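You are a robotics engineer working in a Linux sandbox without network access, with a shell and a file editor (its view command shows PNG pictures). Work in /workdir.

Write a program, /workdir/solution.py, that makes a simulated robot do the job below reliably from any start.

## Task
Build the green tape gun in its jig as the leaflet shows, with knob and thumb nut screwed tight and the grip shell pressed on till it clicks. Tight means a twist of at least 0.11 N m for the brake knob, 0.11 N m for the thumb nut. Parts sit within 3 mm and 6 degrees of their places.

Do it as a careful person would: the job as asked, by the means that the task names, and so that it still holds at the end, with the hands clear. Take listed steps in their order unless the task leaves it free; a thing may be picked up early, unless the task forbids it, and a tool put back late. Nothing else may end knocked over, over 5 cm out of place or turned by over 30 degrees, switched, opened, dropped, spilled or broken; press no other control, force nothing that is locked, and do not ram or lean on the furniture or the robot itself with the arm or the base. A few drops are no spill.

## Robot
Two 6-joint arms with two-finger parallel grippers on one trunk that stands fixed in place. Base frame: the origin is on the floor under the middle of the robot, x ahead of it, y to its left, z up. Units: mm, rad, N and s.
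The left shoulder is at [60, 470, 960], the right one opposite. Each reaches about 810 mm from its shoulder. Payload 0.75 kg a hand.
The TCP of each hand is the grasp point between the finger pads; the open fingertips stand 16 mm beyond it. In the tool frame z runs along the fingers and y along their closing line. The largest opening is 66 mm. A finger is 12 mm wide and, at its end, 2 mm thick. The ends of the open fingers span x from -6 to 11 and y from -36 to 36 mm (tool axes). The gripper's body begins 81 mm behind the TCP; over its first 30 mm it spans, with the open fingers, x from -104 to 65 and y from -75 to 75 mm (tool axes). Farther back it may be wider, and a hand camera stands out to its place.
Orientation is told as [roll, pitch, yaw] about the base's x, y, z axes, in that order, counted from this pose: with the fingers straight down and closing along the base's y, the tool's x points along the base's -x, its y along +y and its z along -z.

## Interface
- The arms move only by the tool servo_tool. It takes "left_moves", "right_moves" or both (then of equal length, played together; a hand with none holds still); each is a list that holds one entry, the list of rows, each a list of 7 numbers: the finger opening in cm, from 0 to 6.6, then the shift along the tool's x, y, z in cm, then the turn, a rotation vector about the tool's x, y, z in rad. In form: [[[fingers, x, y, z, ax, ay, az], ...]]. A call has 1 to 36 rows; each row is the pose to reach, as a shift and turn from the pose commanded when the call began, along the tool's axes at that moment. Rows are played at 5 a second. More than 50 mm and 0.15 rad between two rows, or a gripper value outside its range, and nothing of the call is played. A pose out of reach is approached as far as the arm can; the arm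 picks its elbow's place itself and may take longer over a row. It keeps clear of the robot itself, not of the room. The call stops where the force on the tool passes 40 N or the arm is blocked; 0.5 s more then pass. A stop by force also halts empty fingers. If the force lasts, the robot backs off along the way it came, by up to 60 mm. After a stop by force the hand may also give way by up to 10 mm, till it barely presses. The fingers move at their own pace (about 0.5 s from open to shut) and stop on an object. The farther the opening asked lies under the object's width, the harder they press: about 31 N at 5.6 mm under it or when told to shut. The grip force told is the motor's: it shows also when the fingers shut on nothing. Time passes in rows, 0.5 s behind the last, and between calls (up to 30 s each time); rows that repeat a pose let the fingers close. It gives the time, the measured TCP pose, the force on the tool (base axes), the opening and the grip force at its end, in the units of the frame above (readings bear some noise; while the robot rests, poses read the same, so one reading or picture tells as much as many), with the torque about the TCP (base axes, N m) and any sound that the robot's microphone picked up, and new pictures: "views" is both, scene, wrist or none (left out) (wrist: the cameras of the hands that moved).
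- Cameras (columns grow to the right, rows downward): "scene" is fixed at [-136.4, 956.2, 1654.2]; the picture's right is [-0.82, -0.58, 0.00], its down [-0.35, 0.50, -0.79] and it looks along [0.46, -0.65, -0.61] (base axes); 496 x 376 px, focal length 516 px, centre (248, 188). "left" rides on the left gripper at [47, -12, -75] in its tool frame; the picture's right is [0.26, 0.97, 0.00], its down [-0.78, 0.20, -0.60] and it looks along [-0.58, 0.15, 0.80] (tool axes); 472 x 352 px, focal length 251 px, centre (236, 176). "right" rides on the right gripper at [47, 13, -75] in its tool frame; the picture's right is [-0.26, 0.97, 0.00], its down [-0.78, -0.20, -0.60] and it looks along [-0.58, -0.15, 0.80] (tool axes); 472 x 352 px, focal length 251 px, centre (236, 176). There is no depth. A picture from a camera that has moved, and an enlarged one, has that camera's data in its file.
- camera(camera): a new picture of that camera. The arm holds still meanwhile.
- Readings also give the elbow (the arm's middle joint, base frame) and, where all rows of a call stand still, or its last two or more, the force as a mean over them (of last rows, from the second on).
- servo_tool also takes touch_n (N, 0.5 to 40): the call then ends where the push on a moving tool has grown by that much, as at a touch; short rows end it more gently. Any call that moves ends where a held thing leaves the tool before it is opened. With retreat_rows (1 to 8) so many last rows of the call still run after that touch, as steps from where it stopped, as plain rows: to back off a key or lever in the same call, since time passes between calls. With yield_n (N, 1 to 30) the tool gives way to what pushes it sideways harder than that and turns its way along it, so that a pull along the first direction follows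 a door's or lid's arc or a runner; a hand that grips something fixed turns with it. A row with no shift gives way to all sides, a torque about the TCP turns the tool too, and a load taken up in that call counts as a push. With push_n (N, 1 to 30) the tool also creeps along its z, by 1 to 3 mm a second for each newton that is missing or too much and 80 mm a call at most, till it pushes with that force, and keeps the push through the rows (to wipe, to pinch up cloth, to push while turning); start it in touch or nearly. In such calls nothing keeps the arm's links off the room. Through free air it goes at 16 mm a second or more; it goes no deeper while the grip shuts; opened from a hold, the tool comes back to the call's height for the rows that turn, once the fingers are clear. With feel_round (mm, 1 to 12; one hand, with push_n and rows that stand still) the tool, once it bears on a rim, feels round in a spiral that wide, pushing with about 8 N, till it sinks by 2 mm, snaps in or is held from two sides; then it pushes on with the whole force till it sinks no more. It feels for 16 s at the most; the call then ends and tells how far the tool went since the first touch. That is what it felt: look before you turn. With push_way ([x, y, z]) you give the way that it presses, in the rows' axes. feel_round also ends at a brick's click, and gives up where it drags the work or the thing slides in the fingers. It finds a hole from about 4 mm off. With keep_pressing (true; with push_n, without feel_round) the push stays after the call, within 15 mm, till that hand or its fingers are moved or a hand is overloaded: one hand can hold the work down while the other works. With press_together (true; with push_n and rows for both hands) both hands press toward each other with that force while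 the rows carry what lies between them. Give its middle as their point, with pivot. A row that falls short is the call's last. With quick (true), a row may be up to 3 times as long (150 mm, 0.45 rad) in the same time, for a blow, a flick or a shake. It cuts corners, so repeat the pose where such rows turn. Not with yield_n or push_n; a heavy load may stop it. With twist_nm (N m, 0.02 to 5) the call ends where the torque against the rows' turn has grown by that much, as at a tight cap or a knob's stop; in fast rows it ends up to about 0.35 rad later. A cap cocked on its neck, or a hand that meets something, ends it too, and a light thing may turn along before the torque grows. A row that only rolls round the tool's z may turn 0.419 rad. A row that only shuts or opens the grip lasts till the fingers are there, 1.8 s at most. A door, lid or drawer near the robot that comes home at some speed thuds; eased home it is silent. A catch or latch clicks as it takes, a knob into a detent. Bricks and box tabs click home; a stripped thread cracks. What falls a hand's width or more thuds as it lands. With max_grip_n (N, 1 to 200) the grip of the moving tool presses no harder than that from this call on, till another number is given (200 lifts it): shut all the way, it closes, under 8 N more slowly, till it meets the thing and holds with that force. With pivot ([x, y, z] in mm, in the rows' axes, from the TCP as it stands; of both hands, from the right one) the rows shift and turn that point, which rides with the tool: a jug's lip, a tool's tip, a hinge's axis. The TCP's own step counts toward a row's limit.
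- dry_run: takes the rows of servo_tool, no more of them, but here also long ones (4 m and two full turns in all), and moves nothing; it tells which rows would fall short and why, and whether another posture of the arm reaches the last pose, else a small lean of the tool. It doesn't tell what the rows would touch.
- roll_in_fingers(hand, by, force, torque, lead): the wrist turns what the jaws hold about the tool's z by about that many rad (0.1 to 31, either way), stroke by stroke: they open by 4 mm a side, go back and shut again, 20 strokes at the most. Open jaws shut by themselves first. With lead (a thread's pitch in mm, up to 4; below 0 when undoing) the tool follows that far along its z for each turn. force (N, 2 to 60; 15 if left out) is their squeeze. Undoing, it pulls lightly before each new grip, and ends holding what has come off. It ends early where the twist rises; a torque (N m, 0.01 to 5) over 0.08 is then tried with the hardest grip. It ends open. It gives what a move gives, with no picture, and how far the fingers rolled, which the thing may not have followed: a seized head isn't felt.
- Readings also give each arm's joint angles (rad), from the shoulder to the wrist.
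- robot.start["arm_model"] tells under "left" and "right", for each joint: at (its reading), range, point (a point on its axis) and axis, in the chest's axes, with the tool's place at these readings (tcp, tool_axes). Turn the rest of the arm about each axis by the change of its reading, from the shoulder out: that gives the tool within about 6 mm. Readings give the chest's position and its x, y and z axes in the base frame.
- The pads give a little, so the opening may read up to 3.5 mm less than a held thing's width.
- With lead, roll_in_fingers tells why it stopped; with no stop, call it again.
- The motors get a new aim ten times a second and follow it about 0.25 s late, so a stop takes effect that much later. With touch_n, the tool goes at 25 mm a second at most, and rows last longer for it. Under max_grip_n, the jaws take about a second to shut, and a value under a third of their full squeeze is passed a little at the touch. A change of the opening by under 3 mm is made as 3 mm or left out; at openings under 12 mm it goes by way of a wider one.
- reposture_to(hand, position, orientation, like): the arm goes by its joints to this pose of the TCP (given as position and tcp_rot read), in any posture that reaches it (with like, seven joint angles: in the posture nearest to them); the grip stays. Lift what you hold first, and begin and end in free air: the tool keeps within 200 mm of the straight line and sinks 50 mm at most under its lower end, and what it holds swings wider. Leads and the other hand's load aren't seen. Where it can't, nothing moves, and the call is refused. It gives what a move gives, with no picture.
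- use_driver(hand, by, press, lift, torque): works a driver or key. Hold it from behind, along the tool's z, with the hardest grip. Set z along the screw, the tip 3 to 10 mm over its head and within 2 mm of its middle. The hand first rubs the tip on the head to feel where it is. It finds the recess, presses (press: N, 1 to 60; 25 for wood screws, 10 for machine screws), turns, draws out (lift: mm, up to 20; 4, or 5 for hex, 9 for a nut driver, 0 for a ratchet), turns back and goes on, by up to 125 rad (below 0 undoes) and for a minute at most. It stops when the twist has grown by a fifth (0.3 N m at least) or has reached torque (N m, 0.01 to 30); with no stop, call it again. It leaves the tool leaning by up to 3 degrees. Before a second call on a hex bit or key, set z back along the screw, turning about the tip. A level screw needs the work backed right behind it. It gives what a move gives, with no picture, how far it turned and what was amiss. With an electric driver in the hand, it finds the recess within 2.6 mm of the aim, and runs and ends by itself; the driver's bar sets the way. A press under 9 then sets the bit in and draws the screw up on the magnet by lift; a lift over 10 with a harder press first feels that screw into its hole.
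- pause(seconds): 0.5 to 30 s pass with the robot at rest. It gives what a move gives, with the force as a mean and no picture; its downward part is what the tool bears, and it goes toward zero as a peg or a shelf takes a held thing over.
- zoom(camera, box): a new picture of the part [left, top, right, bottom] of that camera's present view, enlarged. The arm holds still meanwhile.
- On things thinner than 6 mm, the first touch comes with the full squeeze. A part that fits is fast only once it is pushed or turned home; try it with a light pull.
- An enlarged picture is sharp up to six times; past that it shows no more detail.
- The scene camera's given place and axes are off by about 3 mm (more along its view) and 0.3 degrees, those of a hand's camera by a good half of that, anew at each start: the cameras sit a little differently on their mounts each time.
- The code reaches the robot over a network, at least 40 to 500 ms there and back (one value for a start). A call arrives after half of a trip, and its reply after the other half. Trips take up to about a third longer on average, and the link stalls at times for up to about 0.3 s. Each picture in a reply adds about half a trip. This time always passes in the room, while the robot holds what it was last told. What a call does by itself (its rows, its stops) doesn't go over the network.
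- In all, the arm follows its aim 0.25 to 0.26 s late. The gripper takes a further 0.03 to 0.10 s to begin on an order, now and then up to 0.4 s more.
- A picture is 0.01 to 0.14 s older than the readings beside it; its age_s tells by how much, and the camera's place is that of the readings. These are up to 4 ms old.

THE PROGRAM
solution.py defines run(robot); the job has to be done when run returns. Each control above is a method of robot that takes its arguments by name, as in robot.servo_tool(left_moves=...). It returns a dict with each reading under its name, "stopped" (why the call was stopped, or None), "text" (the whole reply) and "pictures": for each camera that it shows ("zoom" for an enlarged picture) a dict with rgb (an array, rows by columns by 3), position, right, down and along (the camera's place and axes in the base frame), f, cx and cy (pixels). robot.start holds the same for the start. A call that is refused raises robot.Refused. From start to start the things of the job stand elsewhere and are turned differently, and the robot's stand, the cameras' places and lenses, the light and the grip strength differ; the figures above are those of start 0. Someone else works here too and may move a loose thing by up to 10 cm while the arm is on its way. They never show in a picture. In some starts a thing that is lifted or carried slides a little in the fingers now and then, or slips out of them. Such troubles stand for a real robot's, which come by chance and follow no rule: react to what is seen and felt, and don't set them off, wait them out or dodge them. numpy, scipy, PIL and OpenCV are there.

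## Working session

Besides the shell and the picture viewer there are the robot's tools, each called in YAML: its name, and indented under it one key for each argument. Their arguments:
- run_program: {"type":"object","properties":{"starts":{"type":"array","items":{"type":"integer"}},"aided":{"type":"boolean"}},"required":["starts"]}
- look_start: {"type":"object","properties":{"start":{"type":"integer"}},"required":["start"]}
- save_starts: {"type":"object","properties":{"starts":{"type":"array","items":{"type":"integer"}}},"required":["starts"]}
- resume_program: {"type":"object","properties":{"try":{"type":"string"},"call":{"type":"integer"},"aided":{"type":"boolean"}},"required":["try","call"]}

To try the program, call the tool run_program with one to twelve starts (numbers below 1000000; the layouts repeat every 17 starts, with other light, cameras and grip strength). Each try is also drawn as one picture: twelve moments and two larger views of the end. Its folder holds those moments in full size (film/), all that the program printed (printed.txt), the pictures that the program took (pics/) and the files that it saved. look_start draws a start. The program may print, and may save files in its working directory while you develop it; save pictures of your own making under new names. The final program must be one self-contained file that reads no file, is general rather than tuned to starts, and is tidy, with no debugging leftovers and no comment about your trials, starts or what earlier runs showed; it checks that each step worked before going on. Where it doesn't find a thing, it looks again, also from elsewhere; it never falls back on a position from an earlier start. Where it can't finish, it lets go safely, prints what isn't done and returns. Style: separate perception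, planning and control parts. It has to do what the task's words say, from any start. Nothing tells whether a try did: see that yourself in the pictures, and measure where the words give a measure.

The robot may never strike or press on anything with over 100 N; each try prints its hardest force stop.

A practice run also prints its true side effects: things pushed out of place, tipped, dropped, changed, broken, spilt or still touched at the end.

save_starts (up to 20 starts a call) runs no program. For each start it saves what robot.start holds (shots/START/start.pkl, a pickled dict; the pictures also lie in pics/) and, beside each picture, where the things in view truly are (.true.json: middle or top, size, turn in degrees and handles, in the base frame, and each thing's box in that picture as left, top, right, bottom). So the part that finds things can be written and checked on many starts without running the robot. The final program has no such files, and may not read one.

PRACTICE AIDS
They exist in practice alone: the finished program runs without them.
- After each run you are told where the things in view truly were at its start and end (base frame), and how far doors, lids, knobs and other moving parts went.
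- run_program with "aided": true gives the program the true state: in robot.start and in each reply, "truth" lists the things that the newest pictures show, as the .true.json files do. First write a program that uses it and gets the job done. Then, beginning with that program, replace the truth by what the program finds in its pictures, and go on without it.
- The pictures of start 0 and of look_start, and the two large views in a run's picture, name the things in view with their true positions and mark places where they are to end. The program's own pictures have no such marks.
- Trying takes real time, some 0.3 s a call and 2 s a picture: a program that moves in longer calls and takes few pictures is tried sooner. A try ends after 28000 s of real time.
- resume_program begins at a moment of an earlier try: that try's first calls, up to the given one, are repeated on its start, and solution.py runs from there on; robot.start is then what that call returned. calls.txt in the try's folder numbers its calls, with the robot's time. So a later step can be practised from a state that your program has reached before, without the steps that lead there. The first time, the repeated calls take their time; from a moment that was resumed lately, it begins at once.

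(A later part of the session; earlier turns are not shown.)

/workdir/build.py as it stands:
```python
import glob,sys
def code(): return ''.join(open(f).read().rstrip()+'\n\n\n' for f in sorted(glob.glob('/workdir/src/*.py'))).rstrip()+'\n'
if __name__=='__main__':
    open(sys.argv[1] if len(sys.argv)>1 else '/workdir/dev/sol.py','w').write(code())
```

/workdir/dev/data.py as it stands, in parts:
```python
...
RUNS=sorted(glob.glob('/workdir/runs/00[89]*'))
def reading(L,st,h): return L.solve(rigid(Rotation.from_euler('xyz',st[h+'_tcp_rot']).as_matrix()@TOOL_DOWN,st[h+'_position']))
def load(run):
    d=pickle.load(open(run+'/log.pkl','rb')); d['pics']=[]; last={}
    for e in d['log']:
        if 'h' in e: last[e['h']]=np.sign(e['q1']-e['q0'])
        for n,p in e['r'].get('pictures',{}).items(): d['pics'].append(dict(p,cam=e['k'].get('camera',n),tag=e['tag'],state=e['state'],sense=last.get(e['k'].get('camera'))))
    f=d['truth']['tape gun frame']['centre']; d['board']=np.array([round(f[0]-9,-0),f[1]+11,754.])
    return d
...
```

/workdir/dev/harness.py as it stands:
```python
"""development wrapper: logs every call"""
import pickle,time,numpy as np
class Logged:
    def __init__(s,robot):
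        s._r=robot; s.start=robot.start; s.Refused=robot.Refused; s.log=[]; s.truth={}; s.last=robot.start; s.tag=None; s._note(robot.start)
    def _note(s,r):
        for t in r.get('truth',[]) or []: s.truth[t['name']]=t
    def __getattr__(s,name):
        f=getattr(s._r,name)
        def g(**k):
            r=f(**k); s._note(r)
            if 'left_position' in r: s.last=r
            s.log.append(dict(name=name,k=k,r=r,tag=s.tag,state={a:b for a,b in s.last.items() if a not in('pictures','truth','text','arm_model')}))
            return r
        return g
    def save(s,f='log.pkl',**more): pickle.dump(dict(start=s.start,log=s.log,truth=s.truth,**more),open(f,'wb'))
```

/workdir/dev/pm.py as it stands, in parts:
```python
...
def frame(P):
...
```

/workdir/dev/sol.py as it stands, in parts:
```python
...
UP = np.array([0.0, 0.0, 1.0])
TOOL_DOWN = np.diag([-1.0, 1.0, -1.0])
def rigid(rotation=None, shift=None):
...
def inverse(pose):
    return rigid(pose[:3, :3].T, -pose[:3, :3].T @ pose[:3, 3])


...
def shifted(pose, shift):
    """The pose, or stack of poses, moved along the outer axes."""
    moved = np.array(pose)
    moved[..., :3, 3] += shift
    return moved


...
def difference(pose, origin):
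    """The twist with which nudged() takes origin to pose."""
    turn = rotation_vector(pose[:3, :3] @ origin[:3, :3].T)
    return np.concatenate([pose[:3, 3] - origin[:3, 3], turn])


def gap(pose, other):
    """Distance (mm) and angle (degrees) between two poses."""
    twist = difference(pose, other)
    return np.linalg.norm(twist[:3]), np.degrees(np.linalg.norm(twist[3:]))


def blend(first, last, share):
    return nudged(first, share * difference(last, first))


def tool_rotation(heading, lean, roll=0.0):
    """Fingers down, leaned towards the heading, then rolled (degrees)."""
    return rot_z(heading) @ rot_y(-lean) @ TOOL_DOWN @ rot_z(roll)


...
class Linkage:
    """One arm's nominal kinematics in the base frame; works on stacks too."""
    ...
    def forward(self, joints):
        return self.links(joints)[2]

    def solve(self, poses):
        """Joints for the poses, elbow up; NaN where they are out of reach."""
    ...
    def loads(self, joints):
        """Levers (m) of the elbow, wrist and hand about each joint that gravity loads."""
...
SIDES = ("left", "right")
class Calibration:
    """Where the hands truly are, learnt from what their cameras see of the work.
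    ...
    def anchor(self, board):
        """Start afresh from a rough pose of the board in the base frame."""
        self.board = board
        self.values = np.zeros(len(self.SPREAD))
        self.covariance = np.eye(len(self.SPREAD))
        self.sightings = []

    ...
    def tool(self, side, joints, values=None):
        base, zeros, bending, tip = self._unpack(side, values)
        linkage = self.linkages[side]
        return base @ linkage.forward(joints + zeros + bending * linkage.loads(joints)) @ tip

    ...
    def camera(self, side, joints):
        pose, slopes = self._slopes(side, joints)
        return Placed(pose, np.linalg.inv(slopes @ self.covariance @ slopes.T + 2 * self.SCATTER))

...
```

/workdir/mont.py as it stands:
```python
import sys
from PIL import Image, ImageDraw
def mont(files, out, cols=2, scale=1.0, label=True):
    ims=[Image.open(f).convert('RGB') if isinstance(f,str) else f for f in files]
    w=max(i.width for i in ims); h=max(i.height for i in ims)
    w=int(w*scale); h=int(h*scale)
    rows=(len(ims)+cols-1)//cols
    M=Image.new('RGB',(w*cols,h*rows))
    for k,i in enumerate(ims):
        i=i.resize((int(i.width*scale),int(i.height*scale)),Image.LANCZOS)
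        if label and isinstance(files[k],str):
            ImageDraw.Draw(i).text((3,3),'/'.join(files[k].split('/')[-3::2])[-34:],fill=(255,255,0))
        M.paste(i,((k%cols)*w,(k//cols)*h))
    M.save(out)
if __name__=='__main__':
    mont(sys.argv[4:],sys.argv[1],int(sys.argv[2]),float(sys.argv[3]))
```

View /workdir/tmp/m.png

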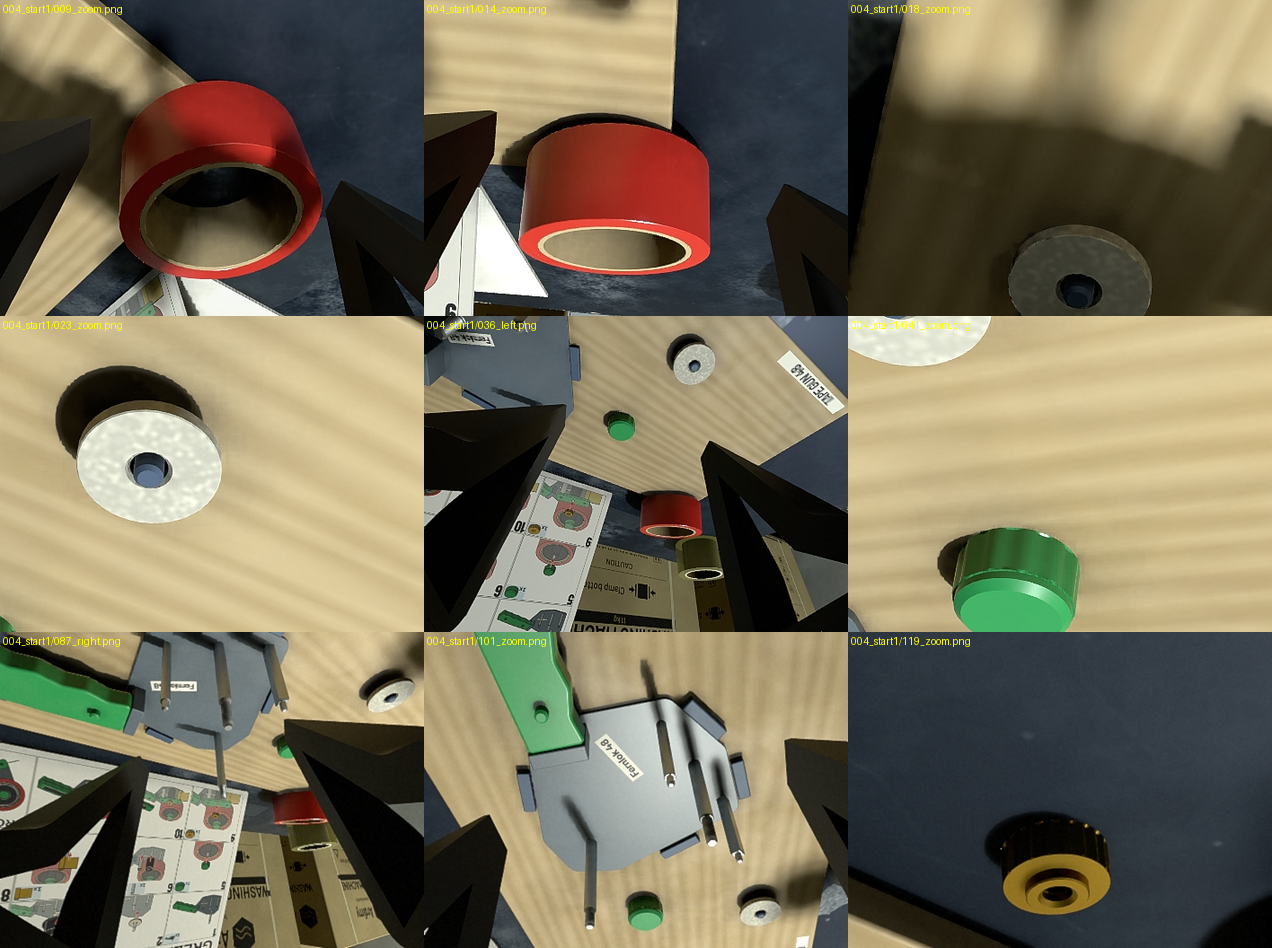

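```bash
cd /workdir/dev && cat > e1.py <<'E'
from data import *
import json
for s in range(17):
    T={}
    for f in glob.glob(f'../shots/{s}/pics/*.true.json'):
        for t in json.load(open(f))['things']: T[t['name']]=t
    b=T['tape gun board']['centre']; print(s,b[:2],end=' | ')
print()
d=load(RUNS[0]); print(d['start']['arm_model']['left']['range'])
X=[];Y=[];G=[]
for run in RUNS:
    d=load(run); L={h:Linkage(h,d['start']) for h in SIDES}; x=[];y=[];g=[]
    for e in d['log']:
        if 'h' not in e: continue
        h=e['h']; q=reading(L[h],e['r'],h); T=L[h].forward(q); J=np.array([difference(L[h].forward(q+1e-5*np.eye(6)[i]),T)/1e-5 for i in range(6)]); J[:,:3]/=1000
        y.append(J@np.r_[e['r'][h+'_contact_force'],e['r'][h+'_wrist_torque']]); x.append(q-e['q1']); g.append(L[h].loads(q))
    X+=x;Y+=y;G+=g
X,Y,G=map(np.array,(X,Y,G))
for j in range(6):
    A=np.c_[X[:,j],G[:,j],np.ones(len(X))]; c=np.linalg.lstsq(A,Y[:,j],rcond=None)[0]; print(j,c,'res',(A@c-Y[:,j]).std().round(3),'sd',Y[:,j].std().round(3))
print(d['log'][5]['r']['text'][:900])
E
python3 e1.py
```

```text
0 [505.0, 100.0] | 1 [555.0, -50.0] | 2 [505.0, 0.0] | 3 [505.0, 0.0] | 4 [555.0, -50.0] | 5 [505.0, 50.0] | 6 [555.0, -50.0] | 7 [555.0, -50.0] | 8 [505.0, 100.0] | 9 [555.0, -50.0] | 10 [555.0, 50.0] | 11 [555.0, 0.0] | 12 [555.0, -50.0] | 13 [555.0, -50.0] | 14 [555.0, 50.0] | 15 [555.0, -50.0] | 16 [555.0, -50.0] | 
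[[-3.05433, 3.05433], [-1.81514, 1.22173], [0.0, 0.0], [0.03491, 3.10669], [-3.05433, 3.05433], [-1.8326, 2.19911], [-3.05433, 3.05433]]
0 [1.19 0.   0.  ] res 0.233 sd 0.233
1 [-9.72  1.31 -0.25] res 0.442 sd 0.488
2 [100.44 -19.77   4.95] res 0.913 sd 1.453
3 [ 7.2   4.01 -0.  ] res 0.102 sd 0.108
4 [-31.36 -36.94   0.04] res 0.941 sd 1.074
5 [ 0.68  0.   -0.  ] res 0.023 sd 0.023
clock: 9.6
left_position: [478.3, 222.3, 972.7]
left_tcp_rot: [0.021, 0.009, 0.871]
left_contact_force: [-4.0, 2.9, -1.3]
left_wrist_torque: [0.0, 0.06, -0.02]
left_grip_width: 66.0
left_finger_force: 0.0
left_joint angles: [0.532, 0.482, 0.0, 1.176, 0.005, 1.506, 1.401]
left_elbow: [224.8, 373.0, 1198.0]
right_position: [329.6, -429.8, 1015.2]
right_tcp_rot: [-0.002, 0.019, 0.0]
right_contact_force: [2.1, 1.7, 1.1]
right_wrist_torque: [0.0, 0.11, 0.01]
right_grip_width: 66.0
right_finger_force: 0.1
right_joint angles: [0.148, -0.258, 0.0, 1.998, 0.002, 1.422, 0.147]
right_elbow: [41.1, -472.7, 1264.9]
left joints allow a turn about the tool's z of: [4.363, -1.571]
chest position: [0.0, 0.0, 959.8]
chest axes: [[1.0, 0.0, 0.0], [0.0, 1.0, 0.0], [0.0, 0.0, 1.0]]
```

```bash
cd /workdir && cat > src/60_control.py <<'E'
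# ======================================================================
# Control: soft arms, moved so that their readings arrive where they should
# ======================================================================


def eased(steps):
    """Shares of a move for about so many full steps, starting and ending gently."""
    speeds = np.r_[0.4, np.ones(max(int(np.ceil(steps - 1.0)), 1)), 0.45, 0.15]
    return np.cumsum(speeds) / speeds.sum()


class Arm:
    """One arm and its gripper.  Poses are true ones, in the work frame."""

    SAG = np.array([0, 32, 32, 0, 0, 0]) / 1000
    FRICTION = np.array([1.7, 15, 8.5, 3, 3.5, 4]) / 1000
    WIDEST = 66.0

    def __init__(self, robot, side, calibration):
        self.robot, self.side, self.calibration = robot, side, calibration
        self.linkage = calibration.linkages[side]
        self.note(robot.start)
        self.aim = self.goal = self.joints
        self.sense, self.trim, self.slip = np.zeros((3, 6))
        self.opening = self.WIDEST
        self.held = None

    def note(self, reply):
        turn = Rotation.from_euler("xyz", reply[self.side + "_tcp_rot"]).as_matrix() @ TOOL_DOWN
        self.joints = self.linkage.solve(rigid(turn, reply[self.side + "_position"]))
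        self.width = reply[self.side + "_grip_width"]
        self.force = np.array(reply[self.side + "_contact_force"])
        self.reply = reply

    @property
    def pose(self):
        return self.calibration.tool(self.side, self.joints - self.slip)

    def readings_for(self, poses):
        return self.calibration.joints(self.side, poses) + self.slip

    def jump(self, joints):
        """Go by the robot's own joint move, which also tells exactly what the arm aims at."""
        pose = self.linkage.forward(joints)
        self.note(self.robot.reposture_to(
            hand=self.side, position=pose[:3, 3].tolist(), like=np.insert(joints, 2, 0).tolist(),
            orientation=Rotation.from_matrix(pose[:3, :3] @ TOOL_DOWN).as_euler("xyz").tolist()))
        self.aim, self.goal = joints, self.joints
        self.sense, self.trim = np.zeros((2, 6))

    def play(self, aims, **options):
        """Send the aims as rows; returns why the robot stopped early, if it did."""
        aims = np.array(aims)
        while len(aims):
            moves = inverse(self.linkage.forward(self.aim)) @ self.linkage.forward(aims[:36])
            turns = Rotation.from_matrix(moves[:, :3, :3]).as_rotvec()
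            count = np.r_[np.linalg.norm(turns, axis=1) > 2.6, True].argmax()
            rows = np.c_[np.full(len(moves), self.opening), moves[:, :3, 3]] / 10
            self.note(self.robot.servo_tool(**{self.side + "_moves": [np.c_[rows, turns][:count].tolist()]}, **options))
            self.aim, aims = aims[count - 1], aims[count:]
            if self.reply["stopped"]:
                return self.reply["stopped"]
        return None

    def follow(self, path, **options):
        """Lead the readings along the path, allowing for gravity and friction."""
        aims = []
        for joints in path:
            self.sense = np.clip(self.sense + (joints - self.goal) / 0.003, -1, 1)
            self.goal = joints
            aims.append(joints - self.SAG * self.linkage.loads(joints) + self.FRICTION * self.sense + self.trim)
        return self.play(aims, **options)

    def joint_path(self, first, last, speed=30.0):
        """Evenly paced joints from first to last, at most speed mm to a row."""
        poses = self.linkage.forward(np.linspace(first, last, 9))
        mm, degrees = 8 * np.max([gap(a, b) for a, b in zip(poses, poses[1:])], axis=0)
        steps = max(mm / speed, degrees / speed * 6, np.abs(last - first).max() / speed * 300)
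        return first + eased(steps)[:, None] * (last - first)

    def line_path(self, first, last, speed=12.0):
        """Readings along the straight way between two poses."""
        mm, degrees = gap(first, last)
        return self.readings_for(np.array([blend(first, last, share) for share in eased(max(mm, 4 * degrees) / speed)]))
E
python3 build.py && cat > solution.py <<'E'
import sys; sys.path.insert(0,'/workdir/dev')
from sol import *
from harness import Logged
np.set_printoptions(precision=1,suppress=True,linewidth=200)
def run(robot):
    robot=Logged(robot); C=Calibration(robot.start); C.anchor(rigid(None,[505,0,754.]))
    A={h:Arm(robot,h,C) for h in SIDES}
    for h,s in(('left',1),('right',-1)): A[h].jump(C.linkages[h].solve(rigid(tool_rotation(0,0),[330,s*430,1020])))
    a=A['left']; rng=np.random.default_rng(1)
    def err(q): return difference(C.tool('left',a.joints),C.tool('left',q))*[1,1,1,57,57,57]
    for k in range(5):
        T=rigid(tool_rotation(rng.uniform(-60,-20),rng.uniform(25,50)),[rng.uniform(-50,50),rng.uniform(20,80),125]); q=a.readings_for(T)
        up=a.readings_for(shifted(T,UP*20))-q; back=np.where(up<0,-1,1)*np.maximum(np.abs(up),[.012,.02,.02,.02,.02,.02])
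        a.trim=np.zeros(6); a.follow(a.joint_path(a.goal,q+back)); print('pose',k,'up',up*1000)
        for it in range(4):
            a.follow(([q+back]*2 if it else [])+[q+back*s for s in(.66,.33,0)]); print('  it',it,(a.joints-q)*1000,err(q)); a.trim=a.trim+q-a.joints
        a.trim=a.trim-(q-a.joints); q0=a.joints; T0=a.pose; a.trim=a.trim+a.goal-q0; a.goal=q0
        for d in (5,10,20):
            qq=a.readings_for(shifted(T0,-UP*d)); a.follow(np.linspace(a.goal,qq,3)[1:]); print('  down',d,(a.joints-qq)*1000,err(qq))
        a.follow(a.line_path(a.pose,shifted(T0,UP*40)))
    # contact
    a.trim=np.zeros(6); a.opening=0.; T=rigid(tool_rotation(-30,35),[20,260-130,130]); T=shifted(T,[-70,-10,0]); T[:3,3]=[0,150,110]
    def show(t): print(t,'pos',a.pose[:3,3],'aim',C.tool('left',a.aim)[:3,3],'dq',(a.joints-a.aim)*1000,'F',a.force,a.reply['left_wrist_torque'],a.reply['stopped'],a.reply['clock'])
    T[:3,3]=[-20,140,110]; a.follow(a.joint_path(a.goal,a.readings_for(T))); show('above'); robot.camera(camera='left')
    a.follow(a.line_path(T,shifted(T,-UP*70))); show('low'); T=shifted(T,-UP*70)
    a.follow(a.line_path(T,shifted(T,-UP*50),4),touch_n=3); show('touch'); print(a.reply['text'])
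    a.play([a.aim]*3); show('null')
    def rel(d,n=4,**o):
        P=a.linkage.forward(a.aim); a.play([a.linkage.solve(shifted(P,UP*d*(i+1)/n)) for i in range(n)],**o)
    rel(40); show('up40'); a.jump(a.readings_for(T)); show('jump')
    for i in range(7): rel(-10,2); show('down10')
    for i in range(2): rel(35); show('up35')
    a.jump(a.readings_for(T)); rel(-20); show('near')
    way=(a.linkage.forward(a.aim)[:3,:3].T@-UP).tolist()
    a.play([a.aim]*25,push_n=10,push_way=way); show('push10'); print(a.reply['text'])
    a.play([a.aim]*3); show('null')
    a.play([a.aim]*25,push_n=25,push_way=way); show('push25'); print(a.reply['text'])
    a.play([a.aim]*3); show('null'); rel(60); show('up60')
    robot.save()
E
```

```text
(no output)
```

run_program:
  starts: [2]

```text
start 2: the program ran to its end; ended at 128 s after 70 calls; force stops 2, the hardest at 40 N; side effects: none; picture: runs/010_start2/film.png
truly, at the start (base frame, mm): felt washer middle [430.0, 175.0, 765.0], turned -90.0 degrees; tape hub middle [337.0, 214.0, 778.0], turned 95.0 degrees; red tape roll middle [587.0, 321.0, 778.0], turned 81.0 degrees; rubber roller middle [487.0, -164.0, 780.0], turned -117.0 degrees; guide roller middle [442.0, -192.0, 780.0], turned -17.0 degrees; tape wiper middle [533.0, -386.0, 745.0], turned -5.0 degrees; cheek plate middle [530.0, -255.0, 765.0], turned -90.0 degrees; brake knob middle [590.0, 225.0, 762.0], turned -121.0 degrees; thumb nut middle [399.0, 14.0, 760.0], turned 11.0 degrees; grip shell middle [600.0, -255.0, 761.0], turned -90.0 degrees; tape gun board middle [505.0, 0.0, 757.0], turned -90.0 degrees; tape gun frame middle [514.0, -11.0, 793.0], turned -90.0 degrees
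truly, at the end (base frame, mm): tape hub middle [338.0, 214.0, 778.0], turned 95.0 degrees; red tape roll middle [587.0, 321.0, 778.0], turned 81.0 degrees; rubber roller middle [487.0, -164.0, 780.0], turned -117.0 degrees; guide roller middle [442.0, -192.0, 780.0], turned -17.0 degrees; tape wiper middle [533.0, -386.0, 745.0], turned -5.0 degrees; cheek plate middle [530.0, -255.0, 765.0], turned -90.0 degrees; brake knob middle [590.0, 225.0, 762.0], turned -121.0 degrees; thumb nut middle [399.0, 14.0, 760.0], turned 11.0 degrees; grip shell middle [600.0, -255.0, 761.0], turned -90.0 degrees; tape gun board middle [505.0, 0.0, 757.0], turned -90.0 degrees; tape gun frame middle [514.0, -11.0, 793.0], turned -90.0 degrees; tape gun leaflet middle [768.0, -9.0, 873.0], turned -87.0 degrees; orange gun brake knob middle [721.0, -464.0, 823.0], turned to 0.0 degrees (shut 0.0, open 180.0)
truly, parts that move: orange gun brake knob turns from 0 (shut) to 180 (open) degrees: 0 at the start, 0 to 0 on the way, 0 at the end
. ] aim [-20. 140.  20.] dq [ 1.8 -0.8  6.9 -0.7  4.6 -2.5] F [-6.9  5.  11.1] [0.1, 0.14, 0.07] None 117.2
clock: 117.2
left_position: [482.4, 141.7, 772.0]
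left_tcp_rot: [0.007, -0.602, -0.53]
left_contact_force: [-6.9, 5.0, 11.1]
left_mean force: [-7.7, 5.72, 11.73]
left_wrist_torque: [0.1, 0.14, 0.07]
left_grip_width: 0.0
left_finger_force: 0.0
left_joint angles: [0.698, 0.644, 0.0, 1.789, -0.723, 0.154, 0.855]
left_elbow: [234.2, 324.0, 1163.9]
right_position: [328.7, -430.2, 1015.8]
right_tcp_rot: [-0.002, 0.012, 0.003]
right_contact_force: [0.0, -0.1, 0.3]
right_mean force: [0.14, 0.09, -0.01]
right_wrist_torque: [0.01, -0.02, 0.01]
right_grip_width: 66.0
right_finger_force: 0.0
right_joint angles: [0.147, -0.267, 0.0, 2.004, 0.002, 1.419, 0.141]
right_elbow: [38.8, -473.0, 1265.0]
left joints allow a turn about the tool's z of: [4.014, -2.269]
chest position: [-0.2, 0.0, 960.0]
chest axes: [[1.0, 0.0, 0.0003], [0.0, 1.0, -0.0001], [-0.0003, 0.0001, 1.0]]
stops so far: 2, the hardest at 40 N
null pos [-22.6 141.7  18. ] aim [-20. 140.  20.] dq [ 1.8 -0.8  6.9 -0.7  4.6 -2.5] F [-7.6  6.2 11.3] [0.07, 0.14, 0.02] None 118.6
push25 pos [-20.  140.1  17.7] aim [-20. 140.  20.] dq [   1.     5.1    6.  -113.3  -12.   108.9] F [-16.8  12.4  24.7] [0.2, 0.21, -0.04] None 124.5
clock: 124.5
left_position: [485.0, 140.1, 771.7]
left_tcp_rot: [0.005, -0.62, -0.53]
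left_contact_force: [-16.8, 12.4, 24.7]
left_mean force: [-16.67, 13.02, 26.37]
left_wrist_torque: [0.2, 0.21, -0.04]
left_grip_width: 0.0
left_finger_force: 0.1
left_joint angles: [0.698, 0.649, 0.0, 1.787, -0.833, 0.138, 0.965]
left_elbow: [234.9, 322.8, 1162.9]
right_position: [328.7, -430.2, 1015.8]
right_tcp_rot: [-0.002, 0.012, 0.003]
right_contact_force: [0.1, 0.2, 0.5]
right_mean force: [0.02, 0.07, 0.02]
right_wrist_torque: [-0.03, 0.05, 0.0]
right_grip_width: 66.0
right_finger_force: 0.1
right_joint angles: [0.147, -0.267, 0.0, 2.004, 0.002, 1.419, 0.141]
right_elbow: [38.8, -473.0, 1265.0]
left joints allow a turn about the tool's z of: [4.014, -2.094]
chest position: [-0.6, 0.1, 960.1]
chest axes: [[1.0, 0.0, 0.0007], [0.0, 1.0, -0.0002], [-0.0007, 0.0002, 1.0]]
stops so far: 2, the hardest at 40 N
null pos [-20.  140.1  17.7] aim [-20. 140.  20.] dq [   1.     5.1    6.  -113.3  -12.   108.9] F [-15.5  13.1  24.6] [0.17, 0.28, -0.08] None 125.9
up60 pos [-24.3 144.7  49.8] aim [-20. 140.  80.] dq [ -1.8  57.2   9.1 -43.  -28.9  39.4] F [ 2.6 -2.8 -2.3] [-0.05, -0.08, -0.09] None 127.5
```

```bash
cd /workdir && grep -v -E "^(left_|right_|chest|clock|left joints|stops so)" runs/010_start2/printed.txt | cut -c1-260
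```

```text
pose 0 up [   0.   -40.4  -13.2  452.9   31.1 -454.9]
  it 0 [ -2.1   2.3  -2.2  50.1  -3.  -39.5] [ 0.4  0.1 -0.9 -0.4  0.5  0.3]
  it 1 [  3.6   1.   -0.7 -10.9   5.3   3.3] [-0.7 -0.7 -0.4  0.4 -0.3 -0.3]
  it 2 [ -3.9  -3.9   2.   81.4  -3.6 -84.6] [ 0.1  1.4  0.7  0.1  0.2 -0.1]
  it 3 [   3.9    3.3   -0.4 -114.8    1.6  124.3] [-0.2 -1.6 -0.4 -0.4 -0.1  0.3]
  down 5 [  0.6  -0.3  -0.3   6.5   2.4 -14. ] [ 0.1  0.1  0.2  0.3 -0.3 -0.2]
  down 10 [ -0.4  -0.8  -1.7  30.6   0.3 -38.2] [ 0.4 -0.   0.7  0.3 -0.2 -0.2]
  down 20 [  0.   -0.2  -2.8  45.   -3.9 -49.6] [-0.1 -0.6  0.4  0.2  0.  -0.3]
pose 1 up [  0.  -25.3 -23.7  -8.4  48.7  10.3]
  it 0 [-0.2 -0.8 -0.3  2.9  2.6 -9.4] [-0.4 -0.1  0.4  0.1 -0.1 -0.4]
  it 1 [ 0.8  2.1 -4.3 -2.2  3.   8.7] [ 0.1 -0.6 -0.  -0.1  0.2  0.3]
  it 2 [ -1.   -2.    4.5   5.4  -3.9 -10.7] [-0.2  0.3  0.  -0.  -0.1 -0.3]
  it 3 [-0.6  2.8 -2.4 -2.1  1.5  5.7] [ 0.5  0.3 -1.   0.   0.1  0.2]
  down 5 [-0.  -2.1  2.1 -1.6 -1.3  3. ] [ 0.   0.3  0.6 -0.  -0.   0.1]
  down 10 [ 0.1 -2.1  3.  -1.2 -3.1  2.7] [ 0.   0.2  0.5 -0.1 -0.1  0.1]
  down 20 [ 0.4 -1.4  0.9 -2.3 -0.8  3.9] [ 0.   0.   0.6 -0.  -0.   0.1]
pose 2 up [  0.  -19.6 -32.    1.7  51.6  -2.7]
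  it 0 [-3.5 -1.5  1.7  9.6 -1.5 -7.1] [ 0.4  0.6  0.4 -0.3  0.2 -0. ]
  it 1 [  6.5   4.  -10.5 -13.5  12.9  12.8] [-1.3 -1.5  0.4  0.6 -0.   0.1]
  it 2 [ -4.2  -0.9   9.7   3.4 -12.7  -4.3] [ 1.2  1.6 -2.  -0.2 -0.1  0. ]
  it 3 [-0.8 -0.9  2.6  6.7 -1.8 -4.5] [-0.6 -0.2 -0.3 -0.2  0.2 -0.1]
  down 5 [ 0.3 -2.   3.4 -3.  -1.2  0.5] [-0.2  0.5  0.1  0.1 -0.1 -0. ]
  down 10 [ 0.5 -3.6  3.5 -3.6 -3.6  1. ] [ 0.2  0.1  1.3 -0.  -0.3 -0. ]
  down 20 [ 0.2 -5.5  5.  -3.5 -3.3  0.7] [ 0.1  0.4  1.9 -0.  -0.3 -0. ]
pose 3 up [  0.  -34.8 -15.7 -27.4  50.1  28.2]
  it 0 [ -0.9   0.4  -0.3  13.3   3.8 -18.6] [-0.4  0.2 -0.6  0.2  0.1 -0.3]
  it 1 [ 1.8  1.7 -4.4 -3.6  5.   5.6] [-0.4 -1.1  0.   0.   0.2 -0. ]
  it 2 [-1.  -2.5  6.6  6.5 -7.6 -8.6] [-0.1  0.9  0.  -0.1 -0.2 -0. ]
  it 3 [-0.6 -0.8  3.8 -0.1 -6.8  3.2] [ 0.3  0.5 -0.1 -0.2 -0.1  0.2]
  down 5 [-0.1  1.2 -0.9 -6.4  3.5  6.9] [-0.1  0.4 -0.9  0.2  0.2  0.1]
  down 10 [  0.6   1.6  -1.9 -22.5   5.7  23.3] [-0.1  0.5 -1.1  0.3  0.2  0.1]
  down 20 [  0.2   1.7  -5.6 -25.8   7.1  26.4] [ 0.7 -0.   0.   0.2  0.1  0.1]
pose 4 up [  0.  -29.  -21.4 -16.6  49.5  19.4]
  it 0 [ -1.4   0.4   3.7   8.9  -3.5 -16.1] [-0.2  0.4 -1.1  0.  -0.1 -0.4]
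  it 1 [-0.3  1.7 -8.7 -8.3 11.3  9.8] [0.8 0.1 0.9 0.2 0.2 0.1]
  it 2 [  1.3  -0.6   5.7   2.3 -10.    2.3] [-0.4 -0.4 -0.7 -0.3 -0.1  0.2]
  it 3 [-0.7  0.2 -0.9  0.7  2.2 -4.8] [ 0.2  0.3  0.   0.1 -0.  -0.2]
  down 5 [ 0.  -2.2  3.7 -1.7 -1.8  3. ] [-0.3  0.6  0.1 -0.  -0.   0.1]
  down 10 [-0.7 -3.3  4.3  5.4 -2.2 -4.6] [-0.4  0.4  0.7 -0.1  0.  -0. ]
  down 20 [-0.7 -2.5  4.7  6.3 -3.4 -5.6] [-0.4  0.4  0.2 -0.1  0.  -0. ]
above pos [-20.2 140.2 109.8] aim [-16.6 138.4 128.1] dq [  0.6  32.2   0.9  12.5   4.  -12.6] F [ 5.  -4.  -1.8] [-0.01, 0.0, 0.01] None 86.6
low pos [-20.6 141.4  38.3] aim [-18.9 139.9  41.8] dq [ 0.8  4.3  2.7 -3.4  3.7  0.9] F [ 0.  -0.4  2.1] [0.07, 0.03, 0.06] None 89.5
touch pos [-21.6 142.5  18.5] aim [-14.2 135.6  -3.4] dq [   1.   -74.5   35.1  389.7   45.9 -391. ] F [ 1.1 -1.  -1. ] [0.05, -0.02, 0.0] stopped in row 7 (left hand): the force on the tool changed by as much as was asked; the commanded pose now lies on the r
stopped in row 7 (left hand): the force on the tool changed by as much as was asked; the commanded pose now lies on the row's line, as far along as the tool got
null pos [-21.7 142.6  18.5] aim [-14.2 135.6  -3.4] dq [   1.   -74.8   35.8  388.3   45.6 -389.6] F [ 1.4 -1.7 -1.1] [0.04, -0.05, -0.04] None 93.2
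up40 pos [-23.3 143.6  49.7] aim [-14.2 135.6  36.6] dq [   1.1  -53.5   23.9  167.8   63.9 -169.7] F [ 2.2 -1.3 -2.7] [-0.03, -0.03, -0.06] None 94.8
jump pos [-23.1 143.2  34.7] aim [-20. 140.  40.] dq [ -1.1   4.6   6.5  21.5   5.7 -22.9] F [-1.4  1.1  1.1] [-0.03, -0.02, -0.04] None 96.0
down10 pos [-23.5 143.7  24.3] aim [-20. 140.  30.] dq [ -0.6   4.8   6.5  27.3   9.  -26.6] F [-1.3  0.4  2.3] [0.1, 0.05, 0.09] None 97.2
down10 pos [-23.  143.4  17.9] aim [-20. 140.  20.] dq [ -1.1  -2.9   6.7  56.9  11.3 -58.7] F [-8.1  6.3 11.2] [0.16, 0.21, 0.05] None 98.6
down10 pos [-21.1 141.9  17.9] aim [-20. 140.  10.] dq [  0.5 -23.6   9.9  58.2  14.9 -61.5] F [-17.2  13.3  25.7] [0.27, 0.29, 0.05] None 99.9
down10 pos [-19.4 141.   18.3] aim [-20. 140.  -0.] dq [   1.5  -46.4   13.5   98.2   22.4 -101.5] F [-0.3  1.4  1.2] [-0.09, 0.01, -0.03] stopped in row 2 (left hand): the force on the tool passed its limit at 40 N (the readings are from after the stop); the 
down10 pos [-17.7 139.8  18. ] aim [-20. 140. -10.] dq [   3.   -67.4   17.   147.9   27.9 -152.4] F [-10.5   9.1  15.8] [0.16, 0.17, 0.01] None 102.5
down10 pos [-15.5 137.9  17.8] aim [-20. 140. -20.] dq [   2.2  -87.8   21.5  197.5   22.3 -205.7] F [-17.9  14.7  27.6] [0.23, 0.27, 0.02] None 103.7
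down10 pos [-14.2 136.1  18. ] aim [-20. 140. -30.] dq [   3.9 -110.7   26.7  283.9   22.7 -305.6] F [-1.5  0.8  4.5] [0.12, 0.17, -0.03] stopped in row 2 (left hand): the force on the tool passed its limit at 40 N (the readings are from after the stop); the c
up35 pos [-16.7 138.9  43.4] aim [-20. 140.   5.] dq [   2.2  -88.6   14.5  160.5   39.4 -165.1] F [ 2.1 -2.1 -2.5] [-0.07, 0.0, -0.03] None 106.8
up35 pos [-18.1 139.7  78.9] aim [-20. 140.  40.] dq [  2.7 -87.2   6.8  72.1  51.6 -76.9] F [ 3.1 -3.1 -1.5] [-0.06, -0.03, -0.02] None 108.5
near pos [-23.9 142.8  18. ] aim [-20. 140.  20.] dq [  1.5  -4.1  11.1  20.4   7.  -23.6] F [-8.1  6.2 10.9] [0.13, 0.11, 0.05] None 111.3
push10 pos [-22.6 141.7  18. ] aim [-20. 140.  20.] dq [ 1.8 -0.8  6.9 -0.7  4.6 -2.5] F [-6.9  5.  11.1] [0.1, 0.14, 0.07] None 117.2
null pos [-22.6 141.7  18. ] aim [-20. 140.  20.] dq [ 1.8 -0.8  6.9 -0.7  4.6 -2.5] F [-7.6  6.2 11.3] [0.07, 0.14, 0.02] None 118.6
push25 pos [-20.  140.1  17.7] aim [-20. 140.  20.] dq [   1.     5.1    6.  -113.3  -12.   108.9] F [-16.8  12.4  24.7] [0.2, 0.21, -0.04] None 124.5
null pos [-20.  140.1  17.7] aim [-20. 140.  20.] dq [   1.     5.1    6.  -113.3  -12.   108.9] F [-15.5  13.1  24.6] [0.17, 0.28, -0.08] None 125.9
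up60 pos [-24.3 144.7  49.8] aim [-20. 140.  80.] dq [ -1.8  57.2   9.1 -43.  -28.9  39.4] F [ 2.6 -2.8 -2.3] [-0.05, -0.08, -0.09] None 127.5
```

View /workdir/runs/010_start2/film.png

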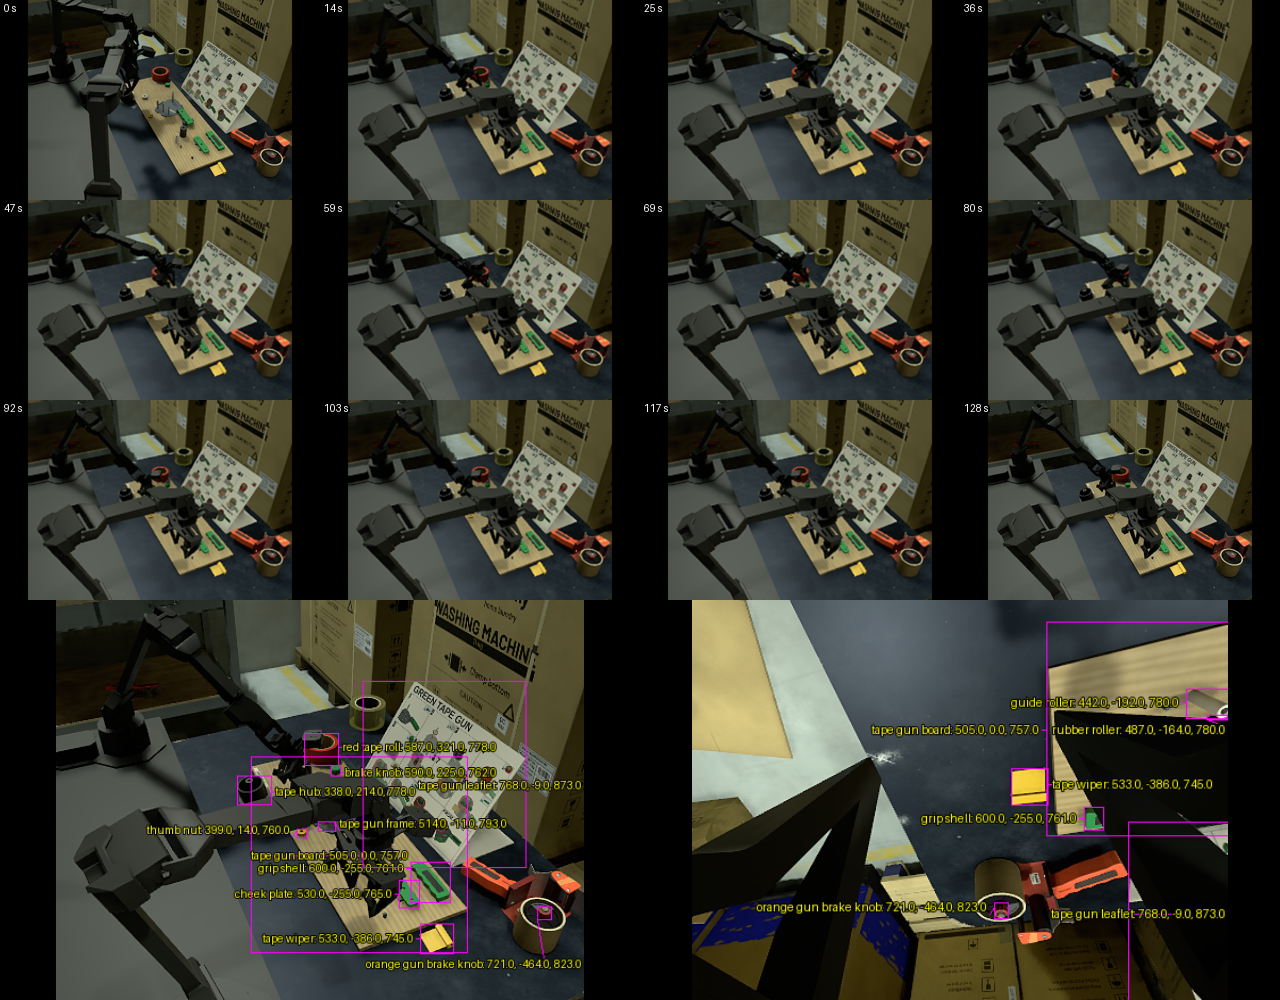

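```bash
cd /workdir/dev && cat > e2.py <<'E'
from data import *
ims=[]
for run in ['004_start1','004_start8']:
    d=pickle.load(open(f'../runs/{run}/log.pkl','rb')); print(type(d), len(d))
import json
out=[]
for f in sorted(glob.glob('../runs/004_start*/pics/*zoom.png')): out.append(f)
print(len(out))
mont(out[::1][:96],'../tmp/m.png',12,0.27,label=False)
print([o[-26:] for o in out[:96:12]])
E
python3 e2.py
```

```text
<class 'dict'> 3
<class 'dict'> 3
98
['4_start1/pics/009_zoom.png', '4_start1/pics/064_zoom.png', '4_start1/pics/119_zoom.png', '4_start1/pics/174_zoom.png', '4_start8/pics/023_zoom.png', '4_start8/pics/079_zoom.png', '4_start8/pics/135_zoom.png', '4_start8/pics/190_zoom.png']
```

View /workdir/tmp/m.png

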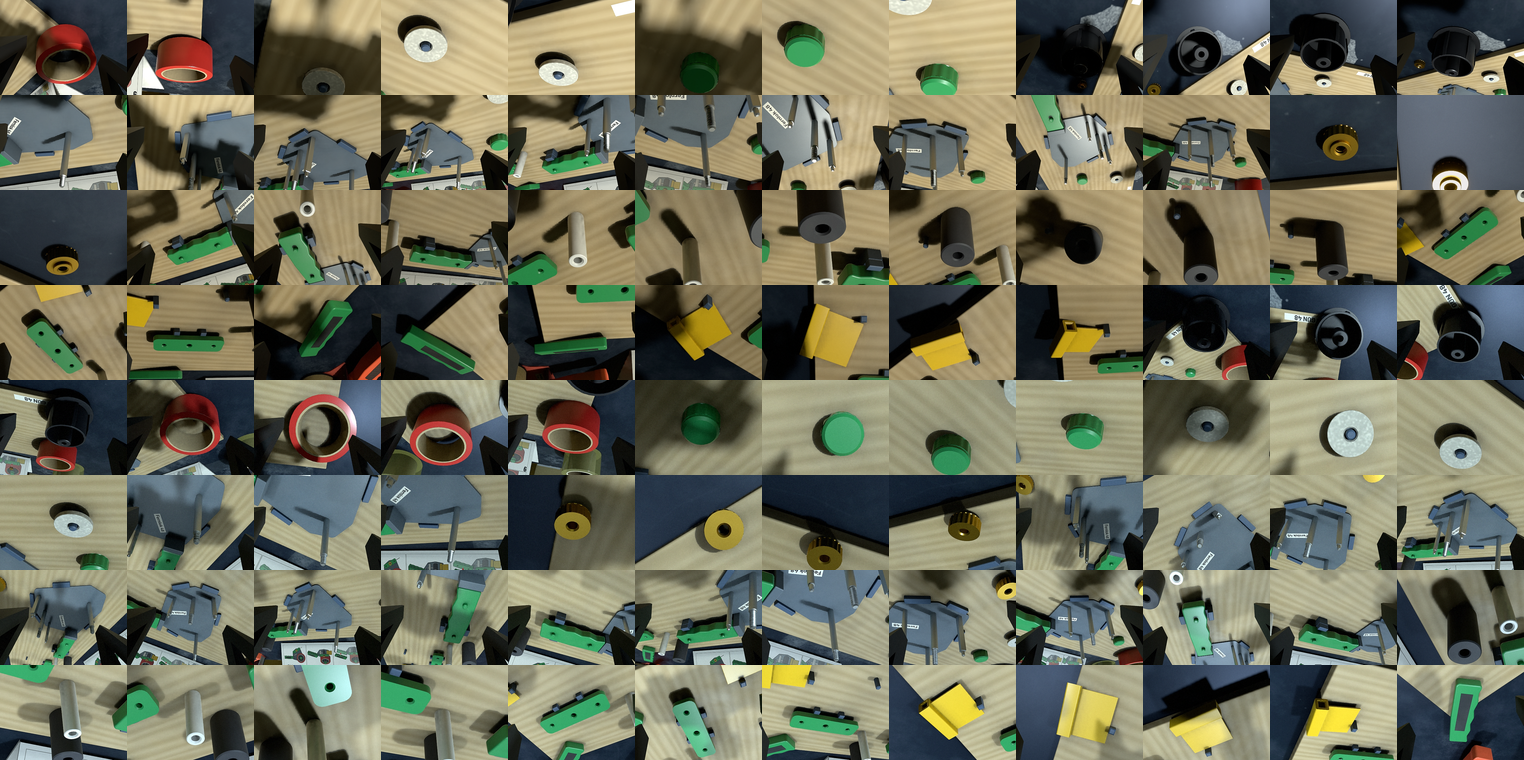

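```bash
cd /workdir && python3 - <<'E'
import glob,numpy as np
from PIL import Image
from mont import mont
F=sorted(glob.glob('runs/004_start*/pics/*zoom.png'))
ims=[Image.fromarray((255*(np.array(Image.open(F[i]).convert('RGB'))/255)**.5).astype('uint8')) for i in (10,11,46,47,48,45)]
mont(ims,'tmp/m.png',3,1.0)
E
```

```text
(no output)
```

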